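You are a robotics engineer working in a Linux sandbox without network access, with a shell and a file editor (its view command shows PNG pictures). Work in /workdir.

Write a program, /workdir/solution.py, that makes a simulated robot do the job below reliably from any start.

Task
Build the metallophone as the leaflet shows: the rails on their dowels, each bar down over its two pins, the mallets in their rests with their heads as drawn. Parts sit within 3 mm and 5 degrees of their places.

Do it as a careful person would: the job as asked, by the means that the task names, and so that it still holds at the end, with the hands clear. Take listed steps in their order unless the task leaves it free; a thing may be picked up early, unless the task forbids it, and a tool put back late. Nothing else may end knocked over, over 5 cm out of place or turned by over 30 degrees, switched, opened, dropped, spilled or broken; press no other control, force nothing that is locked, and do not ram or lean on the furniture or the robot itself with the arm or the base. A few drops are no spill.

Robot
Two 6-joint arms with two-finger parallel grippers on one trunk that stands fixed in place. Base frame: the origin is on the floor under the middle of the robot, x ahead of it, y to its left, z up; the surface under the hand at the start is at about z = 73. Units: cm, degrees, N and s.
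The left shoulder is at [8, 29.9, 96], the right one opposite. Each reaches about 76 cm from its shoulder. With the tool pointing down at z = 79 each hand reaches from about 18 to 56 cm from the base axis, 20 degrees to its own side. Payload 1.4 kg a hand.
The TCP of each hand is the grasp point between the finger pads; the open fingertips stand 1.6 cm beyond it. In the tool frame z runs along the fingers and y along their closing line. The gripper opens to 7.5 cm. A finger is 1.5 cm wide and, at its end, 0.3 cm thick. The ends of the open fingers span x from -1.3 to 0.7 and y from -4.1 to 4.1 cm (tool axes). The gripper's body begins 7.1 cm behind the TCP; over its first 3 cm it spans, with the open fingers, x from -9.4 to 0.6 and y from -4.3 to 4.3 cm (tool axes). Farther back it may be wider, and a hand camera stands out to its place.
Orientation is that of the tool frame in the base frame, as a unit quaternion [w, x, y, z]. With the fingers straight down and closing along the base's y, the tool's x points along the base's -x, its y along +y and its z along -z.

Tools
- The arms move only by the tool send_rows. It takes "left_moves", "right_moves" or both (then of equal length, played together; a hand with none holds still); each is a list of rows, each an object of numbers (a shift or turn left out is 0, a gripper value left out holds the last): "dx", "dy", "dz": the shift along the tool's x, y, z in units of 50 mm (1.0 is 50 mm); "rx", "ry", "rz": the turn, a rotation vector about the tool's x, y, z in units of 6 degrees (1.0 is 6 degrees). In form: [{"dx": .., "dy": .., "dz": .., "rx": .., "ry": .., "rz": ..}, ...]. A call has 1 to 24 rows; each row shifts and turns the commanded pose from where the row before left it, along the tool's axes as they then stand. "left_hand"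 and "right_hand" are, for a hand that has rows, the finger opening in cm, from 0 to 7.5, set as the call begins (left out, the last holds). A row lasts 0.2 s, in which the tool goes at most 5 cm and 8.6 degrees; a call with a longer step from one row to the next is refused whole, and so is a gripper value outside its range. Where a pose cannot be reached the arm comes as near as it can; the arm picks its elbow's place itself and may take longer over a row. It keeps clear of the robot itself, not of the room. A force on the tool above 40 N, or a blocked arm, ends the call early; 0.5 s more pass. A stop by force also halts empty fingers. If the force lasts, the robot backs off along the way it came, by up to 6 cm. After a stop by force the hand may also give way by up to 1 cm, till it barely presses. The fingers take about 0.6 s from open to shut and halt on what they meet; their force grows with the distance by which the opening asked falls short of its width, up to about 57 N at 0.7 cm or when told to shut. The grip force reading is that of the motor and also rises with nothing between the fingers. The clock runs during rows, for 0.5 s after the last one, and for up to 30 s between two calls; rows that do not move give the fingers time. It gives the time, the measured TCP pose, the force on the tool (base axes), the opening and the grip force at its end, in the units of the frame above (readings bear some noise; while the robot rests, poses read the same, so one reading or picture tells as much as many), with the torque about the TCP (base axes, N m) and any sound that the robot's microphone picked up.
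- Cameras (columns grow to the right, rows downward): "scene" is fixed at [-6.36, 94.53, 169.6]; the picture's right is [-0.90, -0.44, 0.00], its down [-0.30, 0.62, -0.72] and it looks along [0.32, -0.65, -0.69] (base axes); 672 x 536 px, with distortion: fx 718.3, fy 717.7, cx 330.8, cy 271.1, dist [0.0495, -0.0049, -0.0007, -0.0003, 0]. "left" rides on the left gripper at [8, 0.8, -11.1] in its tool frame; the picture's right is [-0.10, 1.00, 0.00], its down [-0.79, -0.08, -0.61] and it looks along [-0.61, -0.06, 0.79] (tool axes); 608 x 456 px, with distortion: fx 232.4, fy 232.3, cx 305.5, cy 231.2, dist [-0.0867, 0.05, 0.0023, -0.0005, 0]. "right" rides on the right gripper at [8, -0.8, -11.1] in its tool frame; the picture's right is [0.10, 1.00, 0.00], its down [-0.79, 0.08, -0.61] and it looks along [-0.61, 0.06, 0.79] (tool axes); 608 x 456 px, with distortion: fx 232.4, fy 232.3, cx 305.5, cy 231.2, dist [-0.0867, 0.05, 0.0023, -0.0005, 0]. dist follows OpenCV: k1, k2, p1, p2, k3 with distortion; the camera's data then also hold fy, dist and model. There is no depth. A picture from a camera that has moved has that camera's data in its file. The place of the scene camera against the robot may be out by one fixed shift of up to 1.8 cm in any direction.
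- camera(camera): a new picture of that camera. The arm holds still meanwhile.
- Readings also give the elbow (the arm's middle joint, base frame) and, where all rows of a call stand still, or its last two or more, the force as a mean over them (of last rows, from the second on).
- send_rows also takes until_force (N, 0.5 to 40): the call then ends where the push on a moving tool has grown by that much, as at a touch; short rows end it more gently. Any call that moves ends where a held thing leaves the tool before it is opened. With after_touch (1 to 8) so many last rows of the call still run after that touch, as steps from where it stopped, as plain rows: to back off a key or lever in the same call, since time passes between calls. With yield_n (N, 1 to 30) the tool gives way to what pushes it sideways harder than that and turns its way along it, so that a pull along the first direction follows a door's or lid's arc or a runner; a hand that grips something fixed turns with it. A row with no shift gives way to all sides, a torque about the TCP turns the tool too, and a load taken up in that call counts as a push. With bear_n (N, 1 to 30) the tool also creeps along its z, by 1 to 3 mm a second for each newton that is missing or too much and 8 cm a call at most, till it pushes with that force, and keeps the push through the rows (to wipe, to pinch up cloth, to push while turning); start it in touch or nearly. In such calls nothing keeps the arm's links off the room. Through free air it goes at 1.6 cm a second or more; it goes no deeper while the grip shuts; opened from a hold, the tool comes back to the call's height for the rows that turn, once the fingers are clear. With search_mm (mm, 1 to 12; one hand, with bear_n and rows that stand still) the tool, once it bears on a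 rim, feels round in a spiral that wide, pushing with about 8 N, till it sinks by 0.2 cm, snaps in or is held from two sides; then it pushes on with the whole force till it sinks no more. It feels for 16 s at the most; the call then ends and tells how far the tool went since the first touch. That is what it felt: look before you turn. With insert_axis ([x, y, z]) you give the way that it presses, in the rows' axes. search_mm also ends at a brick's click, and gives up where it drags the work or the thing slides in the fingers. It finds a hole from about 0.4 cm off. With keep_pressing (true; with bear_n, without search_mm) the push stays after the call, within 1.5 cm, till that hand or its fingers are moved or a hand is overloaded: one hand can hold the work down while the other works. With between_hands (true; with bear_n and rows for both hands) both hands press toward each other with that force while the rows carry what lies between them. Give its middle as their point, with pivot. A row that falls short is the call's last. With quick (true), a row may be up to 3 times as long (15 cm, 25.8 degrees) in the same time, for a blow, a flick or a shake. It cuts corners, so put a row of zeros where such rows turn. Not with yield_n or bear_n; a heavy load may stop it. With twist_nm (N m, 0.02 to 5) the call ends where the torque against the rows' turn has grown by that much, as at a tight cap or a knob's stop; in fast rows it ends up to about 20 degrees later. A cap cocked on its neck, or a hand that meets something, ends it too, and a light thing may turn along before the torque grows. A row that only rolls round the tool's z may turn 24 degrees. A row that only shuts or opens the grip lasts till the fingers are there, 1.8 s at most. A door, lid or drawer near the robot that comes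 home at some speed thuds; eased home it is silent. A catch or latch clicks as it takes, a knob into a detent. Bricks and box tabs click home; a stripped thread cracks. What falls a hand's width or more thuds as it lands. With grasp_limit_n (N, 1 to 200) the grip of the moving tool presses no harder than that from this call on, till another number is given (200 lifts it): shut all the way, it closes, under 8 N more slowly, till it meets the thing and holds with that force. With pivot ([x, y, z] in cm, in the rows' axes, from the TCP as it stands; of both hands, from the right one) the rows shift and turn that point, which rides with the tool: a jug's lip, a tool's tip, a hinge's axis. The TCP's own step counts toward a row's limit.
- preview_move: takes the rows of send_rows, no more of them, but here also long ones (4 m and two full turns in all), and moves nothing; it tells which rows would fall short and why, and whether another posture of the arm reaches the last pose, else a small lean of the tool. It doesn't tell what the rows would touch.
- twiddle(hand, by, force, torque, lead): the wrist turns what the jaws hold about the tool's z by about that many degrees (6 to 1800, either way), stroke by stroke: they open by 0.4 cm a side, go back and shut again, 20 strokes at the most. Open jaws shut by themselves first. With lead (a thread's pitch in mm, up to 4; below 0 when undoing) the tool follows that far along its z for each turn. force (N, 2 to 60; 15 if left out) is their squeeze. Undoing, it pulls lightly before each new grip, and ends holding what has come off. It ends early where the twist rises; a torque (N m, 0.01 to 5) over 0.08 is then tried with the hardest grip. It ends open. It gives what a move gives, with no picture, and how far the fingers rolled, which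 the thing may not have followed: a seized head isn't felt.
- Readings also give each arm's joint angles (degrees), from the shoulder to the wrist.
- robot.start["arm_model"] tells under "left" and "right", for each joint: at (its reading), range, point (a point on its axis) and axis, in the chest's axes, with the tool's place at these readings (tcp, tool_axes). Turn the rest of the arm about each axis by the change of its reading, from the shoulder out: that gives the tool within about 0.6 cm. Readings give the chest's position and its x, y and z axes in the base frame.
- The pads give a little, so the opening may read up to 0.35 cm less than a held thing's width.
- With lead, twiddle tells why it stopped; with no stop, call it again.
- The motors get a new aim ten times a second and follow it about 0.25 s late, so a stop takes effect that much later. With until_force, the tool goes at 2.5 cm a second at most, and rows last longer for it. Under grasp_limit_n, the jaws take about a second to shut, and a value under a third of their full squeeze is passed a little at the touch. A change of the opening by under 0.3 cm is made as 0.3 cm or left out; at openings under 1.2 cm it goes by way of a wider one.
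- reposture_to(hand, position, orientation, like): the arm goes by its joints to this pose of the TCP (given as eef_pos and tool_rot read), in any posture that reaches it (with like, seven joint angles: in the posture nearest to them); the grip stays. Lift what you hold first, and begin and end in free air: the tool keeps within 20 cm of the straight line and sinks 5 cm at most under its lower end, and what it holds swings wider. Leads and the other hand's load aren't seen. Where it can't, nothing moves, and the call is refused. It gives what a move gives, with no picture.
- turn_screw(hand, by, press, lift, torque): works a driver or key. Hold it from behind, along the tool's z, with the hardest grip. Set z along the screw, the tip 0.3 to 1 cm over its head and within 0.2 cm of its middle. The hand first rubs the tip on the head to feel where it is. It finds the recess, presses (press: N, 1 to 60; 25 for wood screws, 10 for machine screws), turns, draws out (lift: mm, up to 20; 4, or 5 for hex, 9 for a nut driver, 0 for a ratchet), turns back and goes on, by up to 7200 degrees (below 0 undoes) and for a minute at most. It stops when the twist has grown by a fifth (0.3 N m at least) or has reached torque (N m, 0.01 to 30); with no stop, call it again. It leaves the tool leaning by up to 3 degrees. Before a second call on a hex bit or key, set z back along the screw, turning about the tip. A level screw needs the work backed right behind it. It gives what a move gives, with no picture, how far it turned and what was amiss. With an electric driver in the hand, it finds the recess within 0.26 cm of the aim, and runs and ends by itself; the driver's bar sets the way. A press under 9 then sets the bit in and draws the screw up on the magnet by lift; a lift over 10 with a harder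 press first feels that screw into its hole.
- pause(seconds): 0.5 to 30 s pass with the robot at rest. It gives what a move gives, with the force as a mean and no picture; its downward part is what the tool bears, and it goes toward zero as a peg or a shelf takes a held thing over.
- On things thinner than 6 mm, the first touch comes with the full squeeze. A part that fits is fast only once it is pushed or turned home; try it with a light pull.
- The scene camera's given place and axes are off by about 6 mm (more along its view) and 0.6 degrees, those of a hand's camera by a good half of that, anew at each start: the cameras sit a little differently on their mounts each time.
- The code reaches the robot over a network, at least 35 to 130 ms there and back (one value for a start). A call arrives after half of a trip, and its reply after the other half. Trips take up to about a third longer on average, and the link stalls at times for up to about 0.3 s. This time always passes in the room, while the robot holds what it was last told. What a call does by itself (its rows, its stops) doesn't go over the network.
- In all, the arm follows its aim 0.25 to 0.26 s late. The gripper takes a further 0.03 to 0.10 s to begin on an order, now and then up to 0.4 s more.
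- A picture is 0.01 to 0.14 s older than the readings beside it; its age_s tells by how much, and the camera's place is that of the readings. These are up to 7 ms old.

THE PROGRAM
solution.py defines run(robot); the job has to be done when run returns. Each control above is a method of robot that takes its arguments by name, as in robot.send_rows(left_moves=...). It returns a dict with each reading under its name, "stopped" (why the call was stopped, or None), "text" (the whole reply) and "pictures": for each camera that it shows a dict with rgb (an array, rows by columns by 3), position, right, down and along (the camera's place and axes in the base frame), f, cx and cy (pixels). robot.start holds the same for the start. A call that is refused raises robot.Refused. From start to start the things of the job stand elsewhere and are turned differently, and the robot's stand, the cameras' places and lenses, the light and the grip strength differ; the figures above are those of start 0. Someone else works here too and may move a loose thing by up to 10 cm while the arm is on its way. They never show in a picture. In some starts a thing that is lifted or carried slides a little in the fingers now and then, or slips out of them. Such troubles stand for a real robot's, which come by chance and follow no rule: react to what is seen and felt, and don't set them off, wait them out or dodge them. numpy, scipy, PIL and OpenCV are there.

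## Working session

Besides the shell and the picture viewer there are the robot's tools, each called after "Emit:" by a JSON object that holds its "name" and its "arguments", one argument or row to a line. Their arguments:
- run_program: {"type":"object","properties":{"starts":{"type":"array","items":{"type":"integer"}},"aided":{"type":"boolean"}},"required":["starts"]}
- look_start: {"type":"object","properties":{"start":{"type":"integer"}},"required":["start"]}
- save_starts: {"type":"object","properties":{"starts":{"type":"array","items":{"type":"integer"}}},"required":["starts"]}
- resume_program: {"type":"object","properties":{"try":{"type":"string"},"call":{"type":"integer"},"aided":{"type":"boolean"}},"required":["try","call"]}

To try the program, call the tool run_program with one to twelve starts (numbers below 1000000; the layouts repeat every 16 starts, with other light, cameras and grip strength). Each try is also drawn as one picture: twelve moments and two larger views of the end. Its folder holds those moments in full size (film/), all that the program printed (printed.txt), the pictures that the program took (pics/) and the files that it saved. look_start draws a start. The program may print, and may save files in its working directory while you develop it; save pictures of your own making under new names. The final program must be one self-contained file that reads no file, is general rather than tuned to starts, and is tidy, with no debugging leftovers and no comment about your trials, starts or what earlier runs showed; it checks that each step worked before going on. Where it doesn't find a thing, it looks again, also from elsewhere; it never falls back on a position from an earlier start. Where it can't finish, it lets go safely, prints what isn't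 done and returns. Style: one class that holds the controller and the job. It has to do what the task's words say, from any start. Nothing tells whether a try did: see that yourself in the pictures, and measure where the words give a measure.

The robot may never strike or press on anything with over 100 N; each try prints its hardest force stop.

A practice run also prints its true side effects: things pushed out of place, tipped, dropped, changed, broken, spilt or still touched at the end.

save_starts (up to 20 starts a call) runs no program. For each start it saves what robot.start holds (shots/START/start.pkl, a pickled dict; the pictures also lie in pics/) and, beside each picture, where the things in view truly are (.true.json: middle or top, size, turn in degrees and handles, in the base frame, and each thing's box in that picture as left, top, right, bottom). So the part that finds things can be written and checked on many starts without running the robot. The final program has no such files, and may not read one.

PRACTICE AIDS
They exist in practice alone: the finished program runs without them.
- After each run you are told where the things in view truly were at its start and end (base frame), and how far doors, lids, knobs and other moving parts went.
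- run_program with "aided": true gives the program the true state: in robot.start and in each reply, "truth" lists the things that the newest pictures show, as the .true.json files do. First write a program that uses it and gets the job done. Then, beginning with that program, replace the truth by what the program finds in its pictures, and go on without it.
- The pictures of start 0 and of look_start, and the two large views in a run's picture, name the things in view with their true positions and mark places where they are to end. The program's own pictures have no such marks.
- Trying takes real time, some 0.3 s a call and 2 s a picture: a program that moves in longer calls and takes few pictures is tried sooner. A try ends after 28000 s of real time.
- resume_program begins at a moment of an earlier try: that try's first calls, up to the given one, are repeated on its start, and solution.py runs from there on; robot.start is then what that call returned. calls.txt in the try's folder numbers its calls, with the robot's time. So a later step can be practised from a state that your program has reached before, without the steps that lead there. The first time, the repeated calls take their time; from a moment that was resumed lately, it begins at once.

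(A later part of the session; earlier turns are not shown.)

```bash
cd /workdir; cat src/c_pictures.py
```

```text
# ---------------------------------------------------------------- pictures

def make_view(picture, pose):
    """A picture, ready to be matched, whose camera is taken to be at this pose."""
    rgb = np.asarray(picture['rgb'], np.float32)
    soft = cv2.GaussianBlur(np.log(rgb + 15), (0, 0), 1.8)
    return SimpleNamespace(rgb=rgb, pose=pose, hidden=np.zeros(rgb.shape[:2], bool), dist=picture['dist'],
                           focal=np.array([picture['f'], picture['fy']]),
                           middle=np.array([picture['cx'], picture['cy']]),
                           slopes=np.stack(np.gradient(soft, axis=(1, 0)), axis=2))


def project(view, points):
    """The pixels of these points; far outside the picture for those behind the camera."""
    local = apply(inv(view.pose), points)
    x, y = np.moveaxis(np.clip(local[..., :2] / np.maximum(local[..., 2:], 1e-3), -3, 3), -1, 0)
    k1, k2, p1, p2, k3 = view.dist
    r = x * x + y * y
    gain = 1 + r * (k1 + r * (k2 + r * k3))
    bent = np.stack([x * gain + 2 * p1 * x * y + p2 * (r + 2 * x * x),
                     y * gain + 2 * p2 * x * y + p1 * (r + 2 * y * y)], -1)
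    return np.where(local[..., 2:] > 1, view.middle + view.focal * bent, -1e3)


def in_sight(view, pixels, border=4):
    size = np.array(view.hidden.shape[::-1])
    inside = ((pixels > border) & (pixels < size - 1 - border)).all(-1)
    column, row = np.moveaxis(np.clip(pixels + 0.5, 0, size - 1).astype(int), -1, 0)
    return inside & ~view.hidden[row, column]


def read(image, pixels, mode=cv2.INTER_LINEAR):
    return cv2.remap(image, pixels.astype(np.float32), None, mode, borderMode=cv2.BORDER_REPLICATE)


def cast(scene, eye, rays):
    """What the rays meet first: its distance, the plane of its face, its colour and whose it is."""
    depth = (-0.9 - eye[2]) / np.minimum(rays[:, 2], -1e-6)
    plane = np.tile([0, 0, 1, -0.9], (len(rays), 1))
    colour = np.tile(np.array(TABLE, float), (len(rays), 1))
    owner = np.full(len(rays), -1)
    for number, thing in enumerate(scene):
        if not len(thing.bounds):
            continue
        bounds = thing.bounds - apply(inv(thing.pose), eye)[:, None]
        local = rays @ thing.pose[:3, :3] + 1e-12
        hull = np.c_[bounds[..., 0].min(0), bounds[..., 1].max(0)] / local[:, :, None]
        near = np.flatnonzero(hull.min(2).max(1) < hull.max(2).min(1))
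        a, b = (bounds[None, :, :, i] / local[near, None] for i in (0, 1))
        entry, leave = np.minimum(a, b), np.maximum(a, b).min(2)
        reach = entry.max(2)
        reach[(reach > leave) | (reach < 0)] = np.inf
        block = reach.argmin(1)
        first = np.flatnonzero(reach.min(1) < depth[near])
        hit, block = near[first], block[first]
        depth[hit] = reach[first, block]
        normal = thing.pose[:3, :3].T[entry[first, block].argmax(1)]
        plane[hit] = np.c_[normal, (normal * (eye + rays[hit] * depth[hit, None])).sum(1)]
        colour[hit] = thing.colours[block] * (0.5 + 0.5 * np.abs(normal[:, 2:]))
        owner[hit] = number
    return depth, plane, colour, owner


def round_edges(thing, eye):
    """Points on the rims of a thing's discs and on the outlines of its rods and balls, seen from
    the eye; with each its direction, and the colour to the left of that direction if known."""
    angle = np.arange(16)[:, None] * np.pi / 8
    rings = [(c, r, np.eye(3)[0], np.eye(3)[1], (np.nan,) * 3) for c, r in thing.discs]
    for middle, radius, colour in thing.balls:
        sight = unit(middle - eye)
        first = unit(np.cross(sight, (0.6, 0.8, 0)))
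        rings.append((middle, radius, np.cross(sight, first), first, colour))
    found = [np.zeros((0, 9))]
    for middle, radius, u, v, colour in rings:
        found.append(np.c_[middle + radius * (np.cos(angle) * u + np.sin(angle) * v),
                           np.cos(angle) * v - np.sin(angle) * u, np.tile(colour, (16, 1))])
    for a, b, radius in thing.rods:
        count = int(norm(np.subtract(b, a)) / 0.4)
        axis = np.linspace(a, b, count + 2)[1:-1]
        direction = unit(np.subtract(b, a))
        for side in (1, -1):
            found.append(np.c_[axis + side * radius * unit(np.cross(direction, axis - eye)),
                               np.tile(direction, (count, 1)), np.full((count, 3), np.nan)])
        if thing.balls:     # the free end of a mallet's shaft
            across = unit(np.cross(direction, a - eye))
            rim = a + radius * np.cross(direction, across) * np.sign(direction @ (eye - a))
            found.append(np.c_[rim + np.outer(np.linspace(-0.1, 0.1, 5), across), np.tile(across, (5, 1)),
                               np.full((5, 3), np.nan)])
    return np.split(np.vstack(found), 3, axis=1)


def outline(view, things, scene):
    """The edges of these things that the picture ought to show: points, their directions, the
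    change of colour across them (zero where it can't be foretold) and whose they are."""
    eye, rows = view.pose[:3, 3], []
    for number, thing in enumerate(things):
        points, along, colour = round_edges(thing, apply(inv(thing.pose), eye))
        straight = np.arange(len(thing.points) + len(points)) < len(thing.points)
        rows.append(np.c_[apply(thing.pose, np.vstack([thing.points, points])),
                          np.vstack([thing.along, along]) @ thing.pose[:3, :3].T,
                          np.vstack([np.full_like(thing.points, np.nan), colour]),
                          straight, np.full(len(straight), number)])
    rows = np.vstack(rows)
    rows = rows[in_sight(view, project(view, rows[:, :3]))]
    rays = rows[:, :3] - eye
    rows = rows[(cast(scene, eye, unit(rays))[0] > norm(rays, axis=1) - 0.05)
                & (norm(np.cross(unit(rays), rows[:, 3:6]), axis=1) > 0.2)]
    rays = unit(rows[:, :3] - eye)
    across = unit(np.cross(rays, rows[:, 3:6])) / view.focal[0]
    sides = [cast(scene, eye, rays + step * across) for step in (-2.2, -0.3, 0.3, 2.2)]
    before, here, after = ((np.abs(a[1] - b[1]).max(1) > 0.04) | (np.abs(a[2] - b[2]).max(1) > 1)
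                           for a, b in zip(sides, sides[1:]))
    straight = rows[:, 9] > 0
    left = np.where(straight[:, None], sides[1][2], rows[:, 6:9])
    change = np.nan_to_num(np.log(sides[2][2] + 15) - np.log(left + 15))
    change -= np.clip(change.mean(1, keepdims=True), -0.4, 0.4)
    change = unit(change) * (norm(change, axis=1, keepdims=True) > 0.22)
    keep = ~straight | (here & ~before & ~after)
    return SimpleNamespace(points=rows[keep, :3], along=rows[keep, 3:6], change=change[keep],
                           owner=rows[keep, 10].astype(int))


def edge_pixels(view, edges, pivot):
    """Where the edges show, their normals there, and how they move with a twist about the pivot."""
    pixels = project(view, edges.points)
    tangent = unit(project(view, edges.points + 0.01 * edges.along) - pixels)
    flow = [project(view, apply(pivot @ motion(1e-4 * step) @ inv(pivot), edges.points)) - pixels
            for step in np.eye(6)]
    return pixels, np.c_[-tangent[:, 1], tangent[:, 0]], np.stack(flow, -1) / 1e-4


def hunt(view, edges, pivot, doubt):
    """The twist about the pivot that best lays the edges on the picture's, by a wide search."""
    rng = np.random.default_rng(0)
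    some = rng.permutation(len(edges.points))[:260]
    pixels, normals, flow = (a[some] for a in edge_pixels(view, edges, pivot))
    change = edges.change[some]
    reach = np.sqrt(np.einsum('nai,ij,naj->na', flow, doubt, flow))
    cells = int(np.clip(1.4 * np.percentile(reach, 85), 4, 30))
    steps = 2.0 * np.arange(-cells, cells + 1)
    window = pixels[:, None] + grid(steps, steps)
    slope = sum(read(view.slopes[:, :, i].copy(), window) * normals[:, i, None, None] for i in (0, 1))
    merit = np.where(change.any(1)[:, None], np.tanh(np.einsum('nwc,nc->nw', slope, change) / 0.06),
                     0.5 * np.tanh(norm(slope, axis=2) / 0.08))
    merit = np.where(in_sight(view, window, 1), np.maximum(merit, -0.2), 0.2)
    root = np.linalg.cholesky(doubt)
    tries = np.vstack([np.zeros(6), 1.3 * rng.normal(size=(4000, 6))])
    for stride in (0.6, 0.4, 0.25, 0.15, 0.08, 0.04):
        cell = np.clip(np.rint(flow @ root @ tries.T / 2).astype(int) + cells, 0, 2 * cells)
        score = np.take_along_axis(merit, cell[:, 0] * len(steps) + cell[:, 1], 1).mean(0)
        best = tries[np.argsort(0.003 * (tries ** 2).sum(1) - score)[:25]]
        tries = np.vstack([best, np.repeat(best, 40, 0) + stride * rng.normal(size=(1000, 6))])
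    return root @ best[0]


def refine(view, edges, pivot, doubt, start, widths):
    """Settles edges, drawn as moved by the twist start, on the picture's nearest ones.
    Gives the whole twist, its covariance, and how well each edge was met (0 to 1)."""
    pixels, normals, flow = edge_pixels(view, edges, pivot @ motion(start))
    flow = np.einsum('na,nai->ni', normals, flow)
    offsets = np.arange(-2.5 * widths[0] - 2, 2.5 * widths[0] + 2.1, 0.5)
    line = pixels[:, None] + offsets[:, None] * normals[:, None]
    strip = sum(read(view.rgb, line + aside * normals[:, None, ::-1] * (1, -1), cv2.INTER_CUBIC)
                for aside in (-1, 0, 1)).clip(0) / 3
    steep = norm(strip[:, 3:] - strip[:, :-3], axis=2) / 1.5
    change = np.log(strip[:, 4:-1] + 15) - np.log(strip[:, 1:-4] + 15)
    agrees = (np.einsum('nwc,nc->nw', unit(change), edges.change) > 0.05) | ~edges.change.any(1)[:, None]
    a, b, c = steep[:, :-2], steep[:, 1:-1], steep[:, 2:]
    peaks = offsets[1:-4] + 0.75 + 0.25 * (a - c) / np.minimum(a - 2 * b + c, -1e-6)
    weight = ((b > a) & (b >= c) & (b > 4) & agrees) * b * b / (b * b + 100)
    step = np.zeros(6)
    for width in np.repeat(widths, 3):
        pull = weight * np.exp(-0.5 * ((peaks - (flow @ step)[:, None]) / width) ** 2)
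        total = pull.sum(1)
        met = total / (total + 0.15)
        trust = met / (1 + width ** 2) * min(1, 80 / len(met))      # neighbouring points err alike
        cover = inv(flow.T @ (flow * trust[:, None]) + inv(doubt))
        step = cover @ (flow.T @ (trust * (pull * peaks).sum(1) / (total + 1e-9)) - inv(doubt) @ start)
    return twist(motion(start) @ motion(step)), cover, met


def match(view, draw, pivot, doubt):
    """Fits the edges that draw(move) gives to the picture, from where they are and from where a wide
    search puts them. Gives the better fit (its move, the covariance of its twist about the pivot,
    the edges and how well each was met), or None."""
    first, fits = draw(np.eye(4)), []
    for wide in (False, True) if len(first.points) > 12 else ():
        found = hunt(view, first, pivot, doubt) if wide else np.zeros(6)
        for widths in ((2.5, 1.8, 1.3), (1.3, 1.0, 0.8, 0.8)):
            edges = draw(pivot @ motion(found) @ inv(pivot)) if found.any() else first
            if len(edges.points) <= 12:
                break
            found, cover, met = refine(view, edges, pivot, doubt, found, widths)
        else:
            fits.append(SimpleNamespace(move=pivot @ motion(found) @ inv(pivot), twist=found, cover=cover,
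                                        edges=edges, met=met, score=met.mean()))
            if met.mean() > 0.8:
                break
    return max(fits, key=lambda fit: fit.score - 0.003 * fit.twist @ inv(doubt) @ fit.twist, default=None)


def posed(thing, pose):
    """A copy of a thing or a view at another pose."""
    return SimpleNamespace(**{**vars(thing), 'pose': pose})


def match_things(view, things, others, pivot, doubt):
    """Fits these things as one body; the others stand where they are and may hide them."""
    def draw(move):
        group = [posed(thing, move @ thing.pose) for thing in things]
        return outline(view, group, group + others)
    return match(view, draw, pivot, doubt)


def likeness(rgb, colour, rivals):
    """How much more each pixel looks like this colour than like the rival ones (0 to 1)."""
    def features(values):
        logs = np.log(np.asarray(values, np.float32) + 15)
        return logs - 0.7 * logs.mean(-1, keepdims=True)
    seen = features(rgb)
    distances = [((seen - features(c)) ** 2).sum(-1) for c in [colour] + [c for c in rivals if c != colour]]
    return 1 / (1 + np.exp(np.clip((distances[0] - np.min(distances[1:], axis=0)) / 0.015, -30, 30)))


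def plan_view(view, corner, size, height, step):
    """The picture laid out on the level plane at this height, and which of its cells are seen."""
    x, y = np.meshgrid(*(corner[i] + step * np.arange(int(size[i] / step)) for i in (0, 1)))
    pixels = project(view, np.dstack([x, y, np.full_like(x, height)]))
    return read(view.rgb, pixels), in_sight(view, pixels)


def best_fits(evidence, corner, step, template, reach, yaws, count):
    """The places (x, y, yaw) at which template(x, y) best agrees with the evidence of a plan view."""
    x, y = np.meshgrid(*[step * np.arange(-int(reach / step), int(reach / step) + 1)] * 2)
    scores = np.array([cv2.filter2D(evidence.astype(np.float32), -1,
                                    template(x * cos + y * sin, y * cos - x * sin).astype(np.float32),
                                    borderType=cv2.BORDER_CONSTANT)
                       for cos, sin in zip(np.cos(np.radians(yaws)), np.sin(np.radians(yaws)))])
    best, found = scores.max(0), []
    for _ in range(count):
        row, column = np.unravel_index(best.argmax(), best.shape)
        yaw = yaws[scores[:, row, column].argmax()]
        found.append((best[row, column], corner[0] + step * column, corner[1] + step * row, yaw))
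        along = unit(np.array([np.cos(np.radians(yaw)), np.sin(np.radians(yaw))])) * reach / step / 2
        ends = [tuple(int(v) for v in (column, row) + side * along) for side in (1, -1)]
        cv2.line(best, *ends, -1e9, int(max(3 / step, 6)))
    return found


def oblong(half_length, half_width, border):
    """A template for an oblong patch that ends where it should."""
    def template(x, y):
        inside = (np.abs(x) < half_length) & (np.abs(y) < half_width)
        around = (np.abs(x) < half_length + 2 * border) & (np.abs(y) < half_width + border) & ~inside
        return (inside - 0.7 * around) / inside.sum()
    return template


def shaft_directions(view, head):
    """The likeliest headings of a mallet whose head is at this point, going by a thin bright line behind it."""
    yaws = np.arange(360)
    strip = grid(np.arange(-18.5, -1.5, 0.5), np.arange(-1.2, 1.21, 0.15), [0])
    pixels = project(view, np.array([apply(level(*head, yaw), strip) for yaw in yaws]))
    grey = read(np.log(view.rgb.sum(2) + 30), pixels).reshape(len(yaws), -1, 17)
    lines = [grey[..., i] - np.maximum(grey[..., i - 5:i].min(2), grey[..., i + 1:i + 6].min(2)) for i in range(5, 12)]
    score = np.clip(lines, -0.05, 0.15).mean(2).max(0)
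    first = score.argmax()
    return first, np.where(np.abs((yaws - first + 180) % 360 - 180) > 10, score, -1).argmax()


def lettered(view, bar, pose):
    """The pose of a bar, turned so that its letter is where the picture shows it, upright, or is on the
    far side if the picture shows a blank face."""
    over = shift(z=BAR_TOP) @ turn(x=180)
    facing = pose if apply(inv(pose), view.pose[:3, 3])[2] > 0 else pose @ over
    cells = grid(np.linspace(0.95, -0.95, 39), np.linspace(0.85, -0.85, 35), [BAR_TOP]).reshape(39, 35, 3)
    pixels = project(view, apply(facing, cells))
    if in_sight(view, pixels).mean() < 0.8:
        return pose
    seen = -np.log(read(view.rgb, pixels, cv2.INTER_CUBIC).sum(2).clip(0) + 30)
    seen -= cv2.GaussianBlur(seen, (0, 0), 6)
    ink = cv2.putText(np.zeros((60, 60), np.uint8), bar.letter, (8, 50), cv2.FONT_HERSHEY_SIMPLEX, 1.6, 255, 5)
    x, y, width, height = cv2.boundingRect(ink)
    ink = np.pad(cv2.resize(ink[y:y + height, x:x + width], (23, 27)), 3).astype(np.float32) / 255
    ink = cv2.GaussianBlur(ink, (0, 0), 1.8)
    inks = ink, cv2.rotate(ink, cv2.ROTATE_180)
    up, down = (cv2.matchTemplate(seen, ink, cv2.TM_CCOEFF_NORMED).max() for ink in inks)
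    darkness = max(cv2.matchTemplate(seen, ink, cv2.TM_CCOEFF).max() for ink in inks) / ink.var() / ink.size
    large = cv2.contourArea(pixels[[0, 0, -1, -1], [0, -1, -1, 0]].astype(np.float32)) > 200
    if max(up, down) > 0.55 and darkness > 0.13:
        return facing @ turn(z=180 * (down > up + (0.015 if large else 0.08)))
    return facing @ over if large and darkness < 0.1 else pose
```

```bash
cd /workdir; cat src/d_arms.py src/e_control.py
```

```text
# ---------------------------------------------------------------- hands and arms

SIDES = dict(left=1, right=-1)
DOWN = turn(y=180)
FINGER_FRONT, FINGER_END, WIDEST = 0.66, 1.6, 7.5
# Along a finger: z, the x of its back edge, and its thickness (tool axes).
FINGER = np.array([(1.6, -0.3, 0.24), (0, -1.73, 0.53), (-1.2, -2.48, 0.73), (-3, -3.58, 1.46),
                   (-4.8, -8.0, 2.2), (-6.3, -9.0, 2.7)])
JOINT_LIMITS = np.array([(-100, -80, 28, -87, -80, -117), (100, 110, 170, 87, 80, 117)])
PLATFORM = posed(make_thing('platform', 'robot', [(-7, 17, -43, 43, 78.5, 86, HEAD)]), np.eye(4))


def camera_mount(hand):
    side = SIDES[hand]
    along = unit(np.array([-0.609, -0.0596 * side, 0.791]))
    down = unit(np.cross(along, (-0.0974 * side, 0.9953, 0)))
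    return frame(np.c_[np.cross(down, along), down, along], (8, 0.8 * side, -11.1))


def finger_sections(heights):
    return [np.interp(-heights, -FINGER[:, 0], FINGER[:, i]) for i in (1, 2)]


def finger_edges(tool, opening):
    """The outlines of both fingers as their own camera sees them, dark against what is behind."""
    rows = []
    for side in (1, -1):
        z = np.linspace(1.3, -4.5, 36)
        outer = np.c_[np.full_like(z, FINGER_FRONT), side * (opening / 2 + finger_sections(z)[1]), z]
        z = np.linspace(-2.8, 1.2, 30)
        inner = np.c_[finger_sections(z)[0], np.full_like(z, side * opening / 2), z]
        rows += [np.c_[line, side * unit(np.gradient(line, axis=0))] for line in (outer, inner)]
    rows = np.vstack(rows)
    return SimpleNamespace(points=apply(tool, rows[:, :3]), along=rows[:, 3:] @ tool[:3, :3].T,
                           change=np.tile(unit(-np.ones(3)), (len(rows), 1)))


def hand_shadow(view, tool, opening):
    """The pixels that the hand itself covers."""
    mask = np.zeros(view.hidden.shape, np.uint8)
    pieces = [[(x, side * (opening / 2 + y), z) for z, back, thick in pair
               for x in (back, FINGER_FRONT) for y in (0, thick)]
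              for side in (1, -1) for pair in zip(FINGER, FINGER[1:])]
    for piece in pieces + [grid((-9.4, 0.8), (-6.3, 6.3), (-5.4, -12.5))]:
        cv2.fillConvexPoly(mask, cv2.convexHull(project(view, apply(tool, piece)).astype(np.int32)), 1)
    return cv2.dilate(mask, np.ones((7, 7))) > 0


def platform_shadow(view, camera):
    """The pixels that the platform under the arms covers, for a camera at this pose in the base frame."""
    height, width = view.hidden.shape
    pixels = (grid(range(2, height, 4), range(2, width, 4))[:, ::-1] - view.middle) / view.focal
    rays = cv2.undistortPoints(pixels[:, None], np.eye(3), np.array(view.dist))[:, 0]
    owner = cast([PLATFORM], camera[:3, 3], np.c_[rays, np.ones(len(rays))] @ camera[:3, :3].T)[3]
    return cv2.resize(np.uint8(owner == 0).reshape(len(range(2, height, 4)), -1), (width, height)) > 0


def hand_points(opening):
    """Points on the fingers, the gripper's body, the camera and the wrist, each with the room it needs."""
    rows = []
    heights = np.array([1.6, 1.2, 0.7, 0.2, -0.5, -1.2, -2, -3, -4, -4.8, -6])
    for z, back, thick in zip(heights, *finger_sections(heights)):
        across = np.linspace(back, FINGER_FRONT, int((FINGER_FRONT - back) / (0.4 if z > -1 else 0.8)) + 2)
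        for side in (1, -1):
            rows.append(grid(across, side * (opening / 2 + np.array([0, thick])), [z], [0.06 * (1.6 - z)]))
    rows.append(grid(np.linspace(-9.4, 0.7, 7), np.linspace(-6.2, 6.2, 9), (-7, -10), [0.9]))
    rows.append(grid((-7.5, -4.4, -1.3), (-3, 0, 3), (-13, -17, -21), [1.5]))
    rows.append(grid((7, 8.7, 10.4), (-2.4, -0.8, 0.8, 2.4), (-10.4, -12, -14), [0.9]))
    return np.vstack(rows)


def room(points, things):
    """The least distance of these points (x, y, z, room needed) from the things, less their room."""
    least = (points[:, 2] + 0.9 - points[:, 3]).min()
    for thing in things:
        local = apply(inv(thing.pose), points[:, :3])
        near = ((local > thing.solids[..., 0].min(0) - 3) & (local < thing.solids[..., 1].max(0) + 3)).all(1)
        if near.any():
            out = np.abs(local[near, None] - thing.solids.mean(2)) - np.ptp(thing.solids, axis=2) / 2
            distance = norm(np.maximum(out, 0), axis=2) + np.minimum(out.max(2), 0)
            least = min(least, (distance.min(1) - points[near, 3]).min())
    return least


def beyond_board(points):
    """How far these points dip into the space around the board where other things may stand."""
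    x, y, z = points[:, :3].T
    return max(0, (np.minimum(2 * (x - 18), 27) - z).max(), (np.minimum(2 * (np.abs(y) - 41), 7) - z).max())


def load_points(part):
    """Points all over a part, in its own frame, each with the room it needs."""
    return np.vstack([grid(*[np.linspace(a, b, int((b - a) / 0.9) + 2) for a, b in solid], [0])
                      for solid in part.solids])


def placed(pose, points):
    return np.c_[apply(pose, points[:, :3]), points[:, 3]]


def fingertips_down(pitch):
    """The tool with the lowest corner of its fingertips at the origin, leaning about its closing line."""
    return shift(z=0.48 * np.sin(np.radians(abs(pitch)))) @ turn(y=-pitch) @ DOWN @ shift(-0.18, 0, -FINGER_END)


def ways_to_grasp(part, quarter=0):
    """The ways for a part that lies rolled over by so many quarter turns. Each has the tool's pose in the
    part's frame, a cost, and whether the tips feel for the ground."""
    ways, thickness = [], part.section[1]
    middle = shift(z=thickness / 2) @ turn(x=-90 * quarter)

    def add(tool, cost, flush=False):
        ways.append(SimpleNamespace(tool=tool, flush=flush, cost=cost + lean))

    for pitch, flip in itertools.product(range(-40, 55, 5), (0, 180)):
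        tips = fingertips_down(pitch)
        lean = 0.03 * abs(pitch - 10) + 1.5 * (pitch < 0) + 0.025 * max(0, pitch - 25) ** 2
        if part.kind == 'rail' and not quarter:
            for pins in range(-2, 3):
                add(level(pins * PIN_PITCH, 0, FELT_TOP + 0.15, flip + 90) @ tips, 0.6 * pins ** 2)
        elif part.kind == 'mallet':
            for along, roll, depth in itertools.product((2, 0, 4, -2), range(-40, 41, 10), (0.6, 0.3)):
                add(level(along, 0, 0, flip) @ turn(x=roll) @ shift(z=-depth) @ tips,
                    0.3 * abs(along - 2) + 1.5 * (depth < 0.5) + 2 * (flip == 0))
        else:
            for along in (0, -1, 1, -2.2, 2.2, -3.5, 3.5):
                if quarter % 2 == 0:
                    add(middle @ level(along, 0, -thickness / 2, flip) @ tips, 0.8 * abs(along) + 1, flush=True)
                for roll in range(-24, 25, 3) if along == 0 else (-12, 0, 12):
                    depth = 0.2 if quarter % 2 else np.interp(abs(roll), (0, 12, 21, 24), (0.55, 0.75, 0.75, 0.67))
                    add(middle @ level(along, 0, 0, flip) @ turn(x=roll) @ shift(z=-depth) @ tips,
                        0.8 * abs(along) + 0.008 * roll ** 2 + 1.5 * max(0, abs(roll) - 15))
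    return ways


def by_faces(part, tool):
    """Whether a tool at this pose in the part's frame closes on the part's top and underside."""
    return part.kind != 'mallet' and abs(tool[2, 1]) > 0.7


def span(part, tool):
    """How wide the part is between the fingers of a tool at this pose in the part's frame."""
    return part.section[1] if by_faces(part, tool) else part.width


def gripped(part, tool):
    """The part's pose in the tool's frame once the fingers have shut: they draw its faces flat against them."""
    middle = shift(z=part.section[1] / 2)
    askew = np.degrees(np.arctan(tool[1, 1] / tool[2, 1])) if by_faces(part, tool) else 0
    return inv(tool) @ middle @ turn(x=-askew) @ inv(middle)


def links(hand, joints):
    """The frames of the six joints, each with its axis, and the tool's pose in the base frame."""
    swing, shoulder, elbow, wrist, lean, roll = joints
    steps = [shift(6, 30 * SIDES[hand], 96) @ turn(z=swing), shift(2) @ turn(y=shoulder),
             shift(z=26.4) @ turn(y=elbow - 90), shift(24.5, 0, 6) @ turn(y=wrist - 90),
             shift(z=-7.41) @ turn(x=lean), DOWN @ turn(z=roll), shift(4.4, 0, 16.63)]
    *frames, tool = itertools.accumulate(steps, np.matmul)
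    return list(zip(frames, (2, 1, 1, 1, 0, 2))), tool


def tool_at(hand, joints):
    return links(hand, joints)[1]


def joints_at(hand, tools):
    """The joint angles for one or many poses of the tool in the base frame; nan beyond reach."""
    axes = tools[..., :3, :3]
    wrist = tools[..., :3, 3] - axes @ (4.4, 0, 16.63) - (6, 30 * SIDES[hand], 96)
    swing = np.arctan2(wrist[..., 1], wrist[..., 0])
    cos, sin = np.cos(swing)[..., None], np.sin(swing)[..., None]
    ahead, aside = cos * axes[..., 0, :] + sin * axes[..., 1, :], cos * axes[..., 1, :] - sin * axes[..., 0, :]
    slope = np.arctan2(-ahead[..., 2], -axes[..., 2, 2])
    out = np.hypot(wrist[..., 0], wrist[..., 1]) - 2 + 7.41 * np.sin(slope)
    up = wrist[..., 2] + 7.41 * np.cos(slope)
    forearm = np.hypot(24.5, 6)
    cosine = (out ** 2 + up ** 2 - 26.4 ** 2 - forearm ** 2) / (2 * 26.4 * forearm)
    bend = np.arccos(np.where(np.abs(cosine) <= 1, cosine, np.nan))
    shoulder = np.arctan2(out, up) - np.arctan2(forearm * np.sin(bend), 26.4 + forearm * np.cos(bend))
    elbow = bend + np.arctan2(6, 24.5)
    return np.degrees(np.stack([swing, shoulder, elbow, slope + np.pi - shoulder - elbow,
                                np.arcsin(np.clip(aside[..., 2], -1, 1)),
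                                np.arctan2(aside[..., 0], aside[..., 1])], -1))


def leeway(joints):
    """By how many degrees the joints keep off their limits; far below zero beyond reach."""
    gaps = np.minimum(joints - JOINT_LIMITS[0], JOINT_LIMITS[1] - joints) / (1, 1, 1.8, 1, 1, 1)
    return np.nan_to_num(gaps, nan=-99).min(-1)


def error_sources(hand, joints):
    """How the tool moves, in its own axes, with each joint and with a twist of the arm's base."""
    frames, tool = links(hand, joints)
    back = inv(tool)
    local = [(back @ pose, axis) for pose, axis in frames]
    by_joint = np.array([np.r_[np.cross(pose[:3, 3], pose[:3, axis]), pose[:3, axis]] for pose, axis in local]).T
    base = back @ shift(6, 30 * SIDES[hand], 96)
    axes = base[:3, :3]
    return by_joint, np.block([[axes, np.cross(base[:3, 3], axes.T).T], [np.zeros((3, 3)), axes]])


def error_kernel(some, others):
    """The covariance between the reading errors of an arm at two lists of moments."""
    def gather(moments):
        return (np.array([getattr(m, key) for m in moments]) for key in ('joints', 'way', 'by_joint', 'by_base'))
    (joints, way, by_joint, by_base), (joints2, way2, by_joint2, by_base2) = gather(some), gather(others)
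    alike = np.exp(-0.5 * (((joints[:, None] - joints2) / (40, 35, 45, 45, 40, 70)) ** 2).sum(2))
    recent = np.exp(-np.abs(way[:, None] - way2) / 25)
    variance = np.radians(1) ** 2 * (np.array([0.8, 0.8, 0.8, 1.5, 1.5, 2]) ** 2
                                     + (0.35 ** 2 * alike + 0.15 ** 2 * recent)[..., None])
    kernel = (np.einsum('iak,ijk,jbk->iajb', by_joint, variance, by_joint2)
              + np.einsum('iak,kl,jbl->iajb', by_base, spread(0.8, 0.8), by_base2, optimize=True)
              + spread(0.5, 2.2)[None, :, None] + np.einsum('ij,ab->iajb', alike, spread(0.08, 0.15)))
    return kernel.reshape(6 * len(some), -1)


# ---------------------------------------------------------------- the controller and the job

PALETTE = [TABLE, BOARD, WOOD, DARK, (98, 62, 25), (53, 33, 14), FELT, HEAD, (235, 228, 210),
           *BAR_COLOURS.values()]
STOPOVER_COST = 8
FRICTION = np.array([0.17, 0.45, 0.35, 0.4, 0.25, 0.25])     # degrees by which each joint trails its aim


class Metallophone:
    def __init__(self, robot):
        self.robot = robot
        self.arms = [SimpleNamespace(hand=hand, mount=camera_mount(hand), joints=None, way=0.0, moments=[],
                                     calibration=0, arrivals=0, parked=True, load=None, grip=None)
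                     for hand in SIDES]
        self.take_in(robot.start)
        for arm in self.arms:
            arm.sent = arm.read
        self.board, self.box = make_board(), make_box()
        self.board.pose = np.eye(4)
        self.rails = [make_rail('rail') for _ in range(2)]
        self.bars = [make_bar(index, name) for index, name in enumerate(BAR_COLOURS)]
        self.mallets = [make_mallet('mallet') for _ in range(2)]
        self.parts = self.rails + self.bars + self.mallets
        self.hindrances = {}
        self.anchor = np.eye(4)         # the board's frame in the base frame

    # ---- readings, and what they truly mean

    def take_in(self, reply):
        for arm in self.arms:
            w, *xyz = reply[arm.hand + '_tool_rot']
            arm.read = frame(Rotation.from_quat([*xyz, w]).as_matrix(), reply[arm.hand + '_eef_pos'])
            arm.opening = reply[arm.hand + '_width']
            angles, side = reply[arm.hand + '_joint angles'], SIDES[arm.hand]
            coarse = np.array([-side * angles[0], angles[1], angles[3], angles[4], side * (angles[5] - 90),
                               -side * angles[6]])
            fine = joints_at(arm.hand, arm.read)
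            joints = fine if np.abs(fine - coarse).max() < 2 else coarse
            arm.way += 0 if arm.joints is None else np.abs(joints - arm.joints).sum()
            arm.joints = joints

    def moment(self, arm, joints, **more):
        by_joint, by_base = error_sources(arm.hand, joints)
        return SimpleNamespace(joints=joints, way=arm.way, by_joint=by_joint, by_base=by_base, **more)

    def learn(self, arm, tool, cover):
        """Notes where a picture showed the tool to be, and fits the errors of the readings anew."""
        noise = cover + spread(0.01, 0.02)
        arm.moments = arm.moments[-80:] + [self.moment(arm, arm.joints, read=arm.read, tool=tool, noise=noise)]
        if sum(len(other.moments) for other in self.arms) <= 8:
            self.settle_anchor()
        for other in self.arms:
            if other.moments:
                kernel = error_kernel(other.moments, other.moments)
                for i, moment in enumerate(other.moments):
                    kernel[6 * i:6 * i + 6, 6 * i:6 * i + 6] += moment.noise
                other.precision = inv(kernel)
                other.weights = other.precision @ np.concatenate(
                    [twist(inv(m.read) @ self.anchor @ m.tool) for m in other.moments])

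    def settle_anchor(self):
        """Puts the board, level, where the readings agree best with the pictures."""
        star = np.vstack([np.eye(3), -np.eye(3)]) * 8
        moments = [moment for arm in self.arms for moment in arm.moments]
        seen, told = (np.vstack([apply(getattr(m, key), star) for m in moments]) for key in ('tool', 'read'))
        a, b = ((points - points.mean(0))[:, :2] @ (1, 1j) for points in (seen, told))
        self.anchor = shift(*told.mean(0)) @ turn(z=np.angle(np.vdot(a, b), deg=True)) @ shift(*-seen.mean(0))

    def reading_error(self, arm, joints):
< truncated lines 288-414 >
...room(placed(self.anchor @ tool, points), [PLATFORM])

    def in_view(self, arm, tool, points):
        """Whether the hand's camera sees these points past the platform."""
        eye = (self.anchor @ tool @ arm.mount)[:3, 3]
        depth = cast([PLATFORM], eye, apply(self.anchor, points) - eye)[0]
        return (depth > 1).all()

    def transfer(self, arm, tool, opening=None):
        """Goes up, across and down to this pose, no higher than it takes to clear what is in the way."""
        start, bulk, things = self.tool(arm), self.bulk(arm), self.standing()
        wanted = min(1.5, self.off_platform(start, bulk), self.off_platform(tool, bulk)) - 0.2
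        for height in np.arange(3 if arm.load else 9, 18, 1.5):
            ends = [self.within_reach(arm, shift(z=max(0, height - placed(pose, bulk)[:, 2].min())) @ pose)
                    for pose in (start, tool)]
            joints = [self.aim(arm, pose) for pose in ends]
            if np.isnan(joints).any():
                return False
            error = self.reading_error(arm, np.mean(joints, axis=0))[0]
            path = [inv(self.anchor) @ pose @ error for pose in self.sweep(arm, *joints, 3)]
            if all(room(placed(pose, bulk), things) > 1 and self.off_platform(pose, bulk) > wanted for pose in path):
                break
        if opening is not None and start[2, 3] < ends[0][2, 3] - 1:
            if not self.go(arm, ends[:1]):
                return False
            ends = ends[1:]
        return self.go(arm, ends + [tool], pace=2.5 if arm.load else 4, opening=opening, rest=1)

    def travel(self, arm, tool, opening=None):
        """Gets the other hand out of the way, and takes this one to a pose."""
        for other in self.arms:
            if other is not arm:
                self.park(other)
        arm.parked = False
        return self.transfer(arm, tool, opening)

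    def park(self, arm):
        """Takes the hand up and aside."""
        if not arm.parked:
            away = inv(self.anchor) @ shift(26, 40 * SIDES[arm.hand], 98) @ turn(y=-10) @ DOWN
            arm.parked = self.transfer(arm, away)

    # ---- looking

    def standing(self, *but):
        """The things whose places are known, less these and what the hands hold."""
        but += tuple(arm.load for arm in self.arms)
        return [thing for thing in [self.board, self.box] + self.parts
                if thing.pose is not None and not any(thing is other for other in but)]

    def picture(self, arm):
        tool = self.tool(arm)
        view = make_view(self.robot.camera(camera=arm.hand)['pictures'][arm.hand], None)
        if arm.opening > WIDEST - 0.2 and arm.calibration < 0.85:
            self.calibrate(arm, view)
        view.pose = tool @ arm.mount
        view.carried = [posed(arm.load, tool @ arm.grip)] if arm.load else []
        view.hidden = hand_shadow(view, tool, arm.opening) | platform_shadow(view, self.anchor @ view.pose)
        return view

    def locate(self, arm, view, things, slack=0.0):
        """Finds from these things where the camera truly stood. Tells whether that worked."""
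        tool = view.pose @ inv(arm.mount)
        doubt = 1.5 * self.reading_error(arm, arm.joints)[1] + spread(0.1 + slack, 0.2 + slack)
        fit = view.fit = match_things(view, things, view.carried, tool, doubt)
        if not fit or fit.met.sum() < 80:
            return False
        fixed = fit.met[fit.edges.owner < 2]
        expected = norm(fit.twist[:3]) < 0.4 and norm(fit.twist[3:]) < np.radians(1)
        if fit.score < (0.5 if expected else 0.6) and (fixed.sum() < 80 or fixed.mean() < 0.58):
            return False
        view.pose = inv(fit.move) @ view.pose
        self.learn(arm, view.pose @ inv(arm.mount), fit.cover)
        return True

    def follow_box(self, view, things):
        """Notes where a picture shows the box, with what is seated on it: it may have been moved."""
        built = [thing for thing in things if thing is self.box or thing.seated]
        others = [thing for thing in things if thing is not self.box and not thing.seated] + view.carried
        best = None
        for cm, degrees in ((0.05, 0.15), (0.5, 1.5), (3, 5)):
            doubt = spread(np.array([cm, cm, 0.001]), np.array([0.001, 0.001, degrees]))
            fit = match_things(view, built, others, self.box.pose, doubt)
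            if not fit or len(fit.met) < 170:
                break
            if not best or fit.score > max(best.score + 0.1, 0.6):
                best = fit
            if best.score > 0.55:
                for thing in [self.box] + [part for part in self.parts if part.seated]:
                    thing.pose = best.move @ thing.pose
                return best

    def orient(self, arm, view, *but):
        """Finds where the camera and the box stood. Tells whether that worked."""
        things = self.standing(*but)
        located = self.locate(arm, view, things)
        self.follow_box(view, things)
        return located or any(self.locate(arm, view, things, slack) for slack in (0.2, 1))

    def look(self, arm, *but):
        """A picture whose camera's true place is known, or None."""
        view = self.picture(arm)
        return view if self.orient(arm, view, *but) else None

    def calibrate(self, arm, view):
        """Finds from the outlines of the open fingers how the camera sits on the hand."""
        own = SimpleNamespace(**{**vars(view), 'pose': camera_mount(arm.hand), 'hidden': view.hidden & False})
        fit = match(own, lambda move: finger_edges(move, arm.opening), own.pose,
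                    spread(np.array([0.25, 0.25, 0.45]), 0.2))
        if fit and fit.score > max(arm.calibration, 0.5):
            mount = inv(fit.move) @ own.pose
            for moment in arm.moments:
                moment.tool = moment.tool @ arm.mount @ inv(mount)
            arm.mount, arm.calibration = mount, fit.score

    def find_board(self, arm, view):
        """Searches a picture for the board, and sets the board's frame by it."""
        view.pose = arm.read @ arm.mount
        rgb, seen = plan_view(view, (0, -70), (90, 140), 73.9, 1.0)
        evidence = seen * (2 * likeness(rgb, BOARD, [TABLE, HEAD, (60, 40, 28)]) - 1)
        for _, x, y, yaw in best_fits(evidence, (0, -70), 1.0, oblong(17, 39, 3), 52, np.arange(-40, 41, 4), 3):
            self.anchor = level(x, y, 73.9, yaw)
            view.pose = self.tool(arm) @ arm.mount
            if self.locate(arm, view, [self.board, self.box], slack=1.0):
                return True
        return False

    def survey(self):
        """Finds the board, and on it as many of the parts as the first pictures show."""
        self.box.pose = shift(5.8)
        for x, y, pitch in ((26, 18, 20), (30, 14, 5), (22, 30, 30), (34, 25, 25)):
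            for arm in self.arms:
                joints = joints_at(arm.hand, shift(x, y * SIDES[arm.hand], 103) @ turn(y=-pitch) @ DOWN)
                self.play(arm, self.sweep(arm, self.asked(arm), joints, 4), opening=WIDEST, rest=1)
                arm.parked = False
            if any(self.find_board(arm, self.picture(arm)) for arm in self.arms):
                break
        else:
            return False
        for arm in self.arms:
            for x, y in ((-10, 15), (7, 25)):
                view = self.look_at(np.array([x, y * SIDES[arm.hand], 1]), arm, pitch=0)
                for part in self.parts if view else ():
                    if part.merit < 0.97:
                        self.spot(view, part, max(0.91, part.merit), rolls=[0])
        return True

    def look_at(self, point, arm=None, pitch=10, yaw=0):
        """A picture of this point from above, by the arm that gets there most easily; or None."""
        choices, hand = [], hand_points(WIDEST)
        for arm, lean, swing in itertools.product([arm] if arm else self.arms, range(-30, 61, 10), range(-75, 76, 25)):
            tool = (shift(*point) @ turn(z=yaw + swing) @ turn(y=-lean) @ DOWN
                    @ shift(*np.array([7.8, 0, -25.9]) - arm.mount[:3, 3]))
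            joints = joints_at(arm.hand, self.anchor @ tool)
            if (leeway(joints) > 3 and tool[2, 3] > 9 and not beyond_board(placed(tool, hand))
                    and self.off_platform(tool, hand) > 1.5):
                hidden = sum(not self.in_view(arm, tool, [point - (nearer, 0, 0)]) for nearer in (0, 3, 6))
                choices.append((abs(lean - pitch) + 0.6 * abs(swing) + 0.2 * abs(joints[0]) + 25 * hidden, arm, tool))
        for _, arm, tool in sorted(choices, key=lambda choice: choice[0])[:2]:
            if self.travel(arm, self.within_reach(arm, tool), WIDEST):
                return self.look(arm)

    # ---- finding the parts

    def balanced(self, view):
        """The picture in the colours that the kit has in white light, going by the bare wood."""
        if not hasattr(view, 'gain'):
            points = grid(np.arange(-16, 17, 1.0), np.arange(-38, 39, 1.0), [0])
            points = points[in_sight(view, project(view, points))]
            colours = cast(self.standing(), view.pose[:3, 3], unit(points - view.pose[:3, 3]))[2]
            bare = (colours == BOARD).all(1) | (colours == WOOD).all(1)
            view.gain = 1 if bare.sum() < 20 else np.median(
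                colours[bare] / (read(view.rgb, project(view, points[bare])[None])[0] + 1), axis=0)
        return SimpleNamespace(**{**vars(view), 'rgb': view.rgb * np.float32(view.gain)})

    def inspect(self, view, part, pose, doubt, pivot=None):
        """Fits a part to a picture near this pose, within the doubt about its own axes or the pivot's.
        Gives the fit, with the pose found, or None."""
        fit = match_things(view, [posed(part, pose)], self.standing(part), pose if pivot is None else pivot, doubt)
        if fit:
            fit.pose = fit.move @ pose
        return fit

    def colouring(self, view, part, pose):
        """How well a picture shows the part's colour at this pose (0 to 1); 0 if much of it is hidden."""
        if part.kind == 'mallet':
            points, colour = grid(np.linspace(8.7, 9.4, 4), np.linspace(-0.35, 0.35, 4), [0]), HEAD
        else:
            length, width, height, colour = part.patch
            points = grid(np.linspace(0.4 - length, length - 0.4, 30), (-0.6 * width, 0.6 * width), [height])
        points, eye = apply(pose, points), view.pose[:3, 3]
        pixels = project(view, points)
        shown = in_sight(view, pixels) & (cast(self.standing(part), eye, points - eye)[0] > 0.98)
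        if shown.mean() < 0.7:
            return 0
        return likeness(read(self.balanced(view).rgb, pixels[None]), colour, PALETTE)[0, shown].mean()

    def candidates(self, view, part, height):
        """Places (x, y, yaw) in the plane at this height where a picture may show the part."""
        corner, step = (-32, -54), 0.3
        rgb, seen = plan_view(self.balanced(view), corner, (62, 108), height, step)
        if part.kind == 'mallet':
            heads = best_fits(seen * likeness(rgb, HEAD, PALETTE), corner, step, oblong(0.8, 0.8, 0.8), 3, [0], 4)
            return [(*apply(level(x, y, 0, yaw), (-9.05, 0, 0))[:2], yaw) for score, x, y, _ in heads if score > 0.2
                    for yaw in shaft_directions(view, (x, y, height))]
        length, width, _, colour = part.patch
        found = best_fits(seen * likeness(rgb, colour, PALETTE), corner, step, oblong(length, width, 0.8), length + 2,
                          np.arange(0, 180, 3), 3)
        return [place for score, *place in found if score > 0.22]

    def spot(self, view, part, demand=0.91, rolls=(0, 90, -90, 30, -30, 60, -60)):
        """Searches a picture for a part, flat or rolled over, and notes its pose. Tells whether it is there."""
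        eye, others = view.pose[:3, 3], self.standing(part)
        top = (0, 0, 0 if part.kind == 'mallet' else part.patch[2])
        twins = [other for other in others if other.name == part.name]
        for height in (1.4, 5):
            fits = []
            for (x, y, yaw), roll in itertools.product(self.candidates(view, part, height),
                                                       [0] if part.kind == 'mallet' else rolls):
                ray = np.array([x, y, height]) - eye
                for _ in range(3):
                    pose = lying(part, x, y, yaw, others, roll)
                    x, y, _ = eye + ray * (apply(pose, top)[2] - eye[2]) / ray[2]
                sight = np.r_[unit(ray) @ pose[:3, :3], 0, 0, 0]
                doubt = spread(np.array([0.6, 0.3, 0.4 if roll else 0.1]), np.array([8 if roll % 90 else 3, 3, 2.5]))
                fit = self.inspect(view, part, pose, doubt + 0.5 * np.outer(sight, sight))
                if fit and not any(norm(fit.pose[:2, 3] - twin.pose[:2, 3]) < 1.5 for twin in twins):
                    fit.colour = self.colouring(view, part, fit.pose)
                    fit.merit = (fit.score + 0.2 * fit.colour) * (fit.colour > 0.3)
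                    fit.oddity = np.interp(abs(banking(fit.pose)), (5, 20, 70, 85), (0, 0.08, 0.08, 0.03))
                    fits.append(fit)
            best = max(fits, key=lambda fit: fit.merit - fit.oddity, default=None)
            if best and best.merit > demand:
                part.pose, part.merit = self.settled(view, part, best), best.merit
                return True
        return False

    def settled(self, view, part, fit):
        """The pose of a fit, set down on what is under it unless the picture speaks against that."""
        roll = 90 * quarters(part, fit.pose)
        rest = lying(part, *fit.pose[:2, 3], heading(fit.pose), self.standing(part), roll)
        upright = rest @ turn(x=-roll)
        resting = self.inspect(view, part, rest, spread(np.array([0.4, 0.4, 0.01]), np.array([0.05, 0.05, 1.5])), upright)
        sunken = fit.pose[2, 3] < rest[2, 3] and abs(banking(fit.pose) - roll) < 8
        pose = resting.pose if resting and resting.score > fit.score - (0.2 if sunken else 0.04) else fit.pose
        return lettered(view, part, pose) if part.kind == 'bar' else pose

    def find(self, part, near):
        """Looks for a part, first around this point, then all over the board and beside it."""
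        part.pose, part.searches = None, part.searches + 1
        spots = grid((-10, 7), (-30, -10, 10, 30), [1])
        spots = list(spots[np.argsort(norm(spots[:, :2] - near[:2], axis=1))])
        slants = np.roll([(25, -40), (10, 0), (25, 40), (-10, 60), (-10, -60)], -part.searches, axis=0)
        looks = [(near, *slant) for slant in slants] + [(spot, 10, 0) for spot in spots]
        looks += [(spot * (2, 1.4, 1), 20, 0) for spot in spots]
        views = []
        for point, pitch, yaw in looks:
            views += filter(None, [self.look_at(np.r_[point[:2], 1], pitch=pitch, yaw=yaw)])
            if views and self.spot(views[-1], part):
                return True
        return any(self.spot(view, part, demand) for demand in (0.84, 0.76) for view in views)
```

```bash
cd /workdir; sed -n 66,200p src/e_control.py
```

```text
        a, b = ((points - points.mean(0))[:, :2] @ (1, 1j) for points in (seen, told))
        self.anchor = shift(*told.mean(0)) @ turn(z=np.angle(np.vdot(a, b), deg=True)) @ shift(*-seen.mean(0))

    def reading_error(self, arm, joints):
        """The motion from the tool's pose as read to its true pose at these joints, and its covariance."""
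        here = [self.moment(arm, joints)]
        if not arm.moments:
            return np.eye(4), error_kernel(here, here)
        link = error_kernel(here, arm.moments)
        return motion(link @ arm.weights), error_kernel(here, here) - link @ arm.precision @ link.T

    def tool(self, arm):
        return inv(self.anchor) @ arm.read @ self.reading_error(arm, arm.joints)[0]

    def aim(self, arm, tool):
        """The joints that truly bring the tool to this pose; nan beyond reach."""
        joints = arm.joints
        for _ in range(3):
            found = joints_at(arm.hand, self.anchor @ tool @ inv(self.reading_error(arm, joints)[0]))
            if np.isnan(found).any():
                found[1:4] = (70, 30, 80)
                joints, found = found, np.full(6, np.nan)
            else:
                joints = found
        return found

    # ---- moving

    def play(self, arm, poses, opening=None, rest=0, **options):
        """Sends the tool through these poses (as read, one for each row). Tells whether it got there."""
        rows = []
        for pose in poses:
            whole = twist(inv(arm.sent) @ pose)
            count = int(max(norm(whole[:3]) / 4.8, norm(whole[3:]) / np.radians(8.3))) + 1
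            marks = [motion(whole * i / count) for i in range(count + 1)]
            for a, b in zip(marks, marks[1:]):
                step = twist(inv(a) @ b) / np.repeat([5, np.radians(6)], 3)
                rows.append(dict(zip(('dx', 'dy', 'dz', 'rx', 'ry', 'rz'), step.tolist())))
            arm.sent = pose
        rows += [{}] * rest
        if opening is not None:
            options[arm.hand + '_hand'] = float(opening)
        for first in range(0, len(rows), 24):
            reply = self.robot.send_rows(**{arm.hand + '_moves': rows[first:first + 24]}, **options)
            self.take_in(reply)
            if reply['stopped'] or 'out of reach' in reply['text']:
                arm.sent = arm.read
                return False
        return True

    def sweep(self, arm, start, end, pace):
        """Poses that lead from the joints start to the joints end, eased at both ends: the tool turns
        as the joints do, and goes straight as far as the arm's reach lets it."""
        a, b = tool_at(arm.hand, start), tool_at(arm.hand, end)
        count = int(1.5 * max(norm(b[:3, 3] - a[:3, 3]) / pace, np.abs(end - start).max() / 8)) + 1
        poses = []
        for share in 0.5 - 0.5 * np.cos(np.pi * np.arange(1, count + 1) / count):
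            swung = tool_at(arm.hand, start + share * (end - start))
            straight = frame(swung[:3, :3], a[:3, 3] + share * (b[:3, 3] - a[:3, 3]))
            fits = leeway(joints_at(arm.hand, straight)) > min(1, leeway(start), leeway(end))
            poses.append(straight if fits else swung)
        return poses

    def asked(self, arm):
        """The joints that the arm was last told to take."""
        joints = joints_at(arm.hand, arm.sent)
        return arm.joints if np.isnan(joints).any() else joints

    def go(self, arm, tools, pace=3.5, **options):
        """Moves the tool through these true poses. Tells whether it got there."""
        joints = [self.asked(arm)] + [self.aim(arm, tool) for tool in tools]
        if (leeway(np.array(joints[1:])) < -1).any():
            return False
        arm.arrivals = 0
        return self.play(arm, [pose for a, b in zip(joints, joints[1:]) for pose in self.sweep(arm, a, b, pace)],
                         **options)

    def come_down(self, arm, tool, **options):
        """Comes down to this true pose from above. Each joint arrives from a known side, so that its
        friction and play can be allowed for; what is still amiss is made up for the next time."""
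        end = self.aim(arm, tool)
        travel = end - self.aim(arm, shift(z=1) @ tool)
        if np.isnan(travel).any() or leeway(end) < -1:
            return False
        if not arm.arrivals:
            arm.sides = np.where(travel > -0.03, 1, -1)
        lead = arm.sides * np.maximum(arm.sides * travel + FRICTION, 2 * FRICTION + 0.4)
        poses = [tool_at(arm.hand, end + arm.sides * FRICTION - share * lead) for share in (1, 1, 0.65, 0.3, 0.1, 0)]
        if not self.play(arm, poses, rest=1, **options):
            return False
        arm.arrivals += 1
        amiss = twist(inv(tool_at(arm.hand, end)) @ arm.read)
        if norm(amiss[:3]) < 1.5:
            arm.sent = arm.sent @ motion(max(0.85 / arm.arrivals, 0.35) * amiss)
        return True

    def nudge(self, arm, move, pace=0.25, circling=0.0, **options):
        """Goes on by this small motion from where the tool stands, in small circles if asked."""
        tool, start = self.tool(arm), self.asked(arm)
        travel = self.aim(arm, move @ tool) - self.aim(arm, tool)
        if np.isnan(travel).any():
            return False
        count = 20 if circling else int(norm((move @ tool - tool)[:3, 3]) / pace) + 1
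        poses = []
        for row in range(1, count + 1):
            radius = circling * min(1, row / 3, (count - row) / 5)
            poses.append(shift(radius * np.cos(row * np.pi / 4), radius * np.sin(row * np.pi / 4))
                         @ tool_at(arm.hand, start + travel * row / count))
        return self.play(arm, poses, rest=1, **options)

    def sink(self, arm, depth, **options):
        return self.nudge(arm, shift(z=-depth), **options)

    def within_reach(self, arm, tool):
        """This pose, leant about the TCP and drawn in as far as the arm needs to hold it with ease."""
        outward = unit(np.r_[(tool[:3, 3] - apply(inv(self.anchor), (6, 30 * SIDES[arm.hand], 96)))[:2], 0])
        for step in range(16):
            lean = turn(*2 * step * np.cross(outward, (0, 0, 1)))
            eased = frame((lean @ tool)[:3, :3], tool[:3, 3] - 0.15 * step * outward)
            if leeway(self.aim(arm, eased)) > 2:
                return eased
        return tool

    def bulk(self, arm):
        """Points on the hand and on what it holds, in the tool's frame."""
        points = hand_points(arm.opening)
        return np.vstack([points, placed(arm.grip, load_points(arm.load))]) if arm.load else points

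    def off_platform(self, tool, points):
        """The room between these points, which ride with the tool, and the platform under the arms."""
        return room(placed(self.anchor @ tool, points), [PLATFORM])

    def in_view(self, arm, tool, points):
        """Whether the hand's camera sees these points past the platform."""
        eye = (self.anchor @ tool @ arm.mount)[:3, 3]
```

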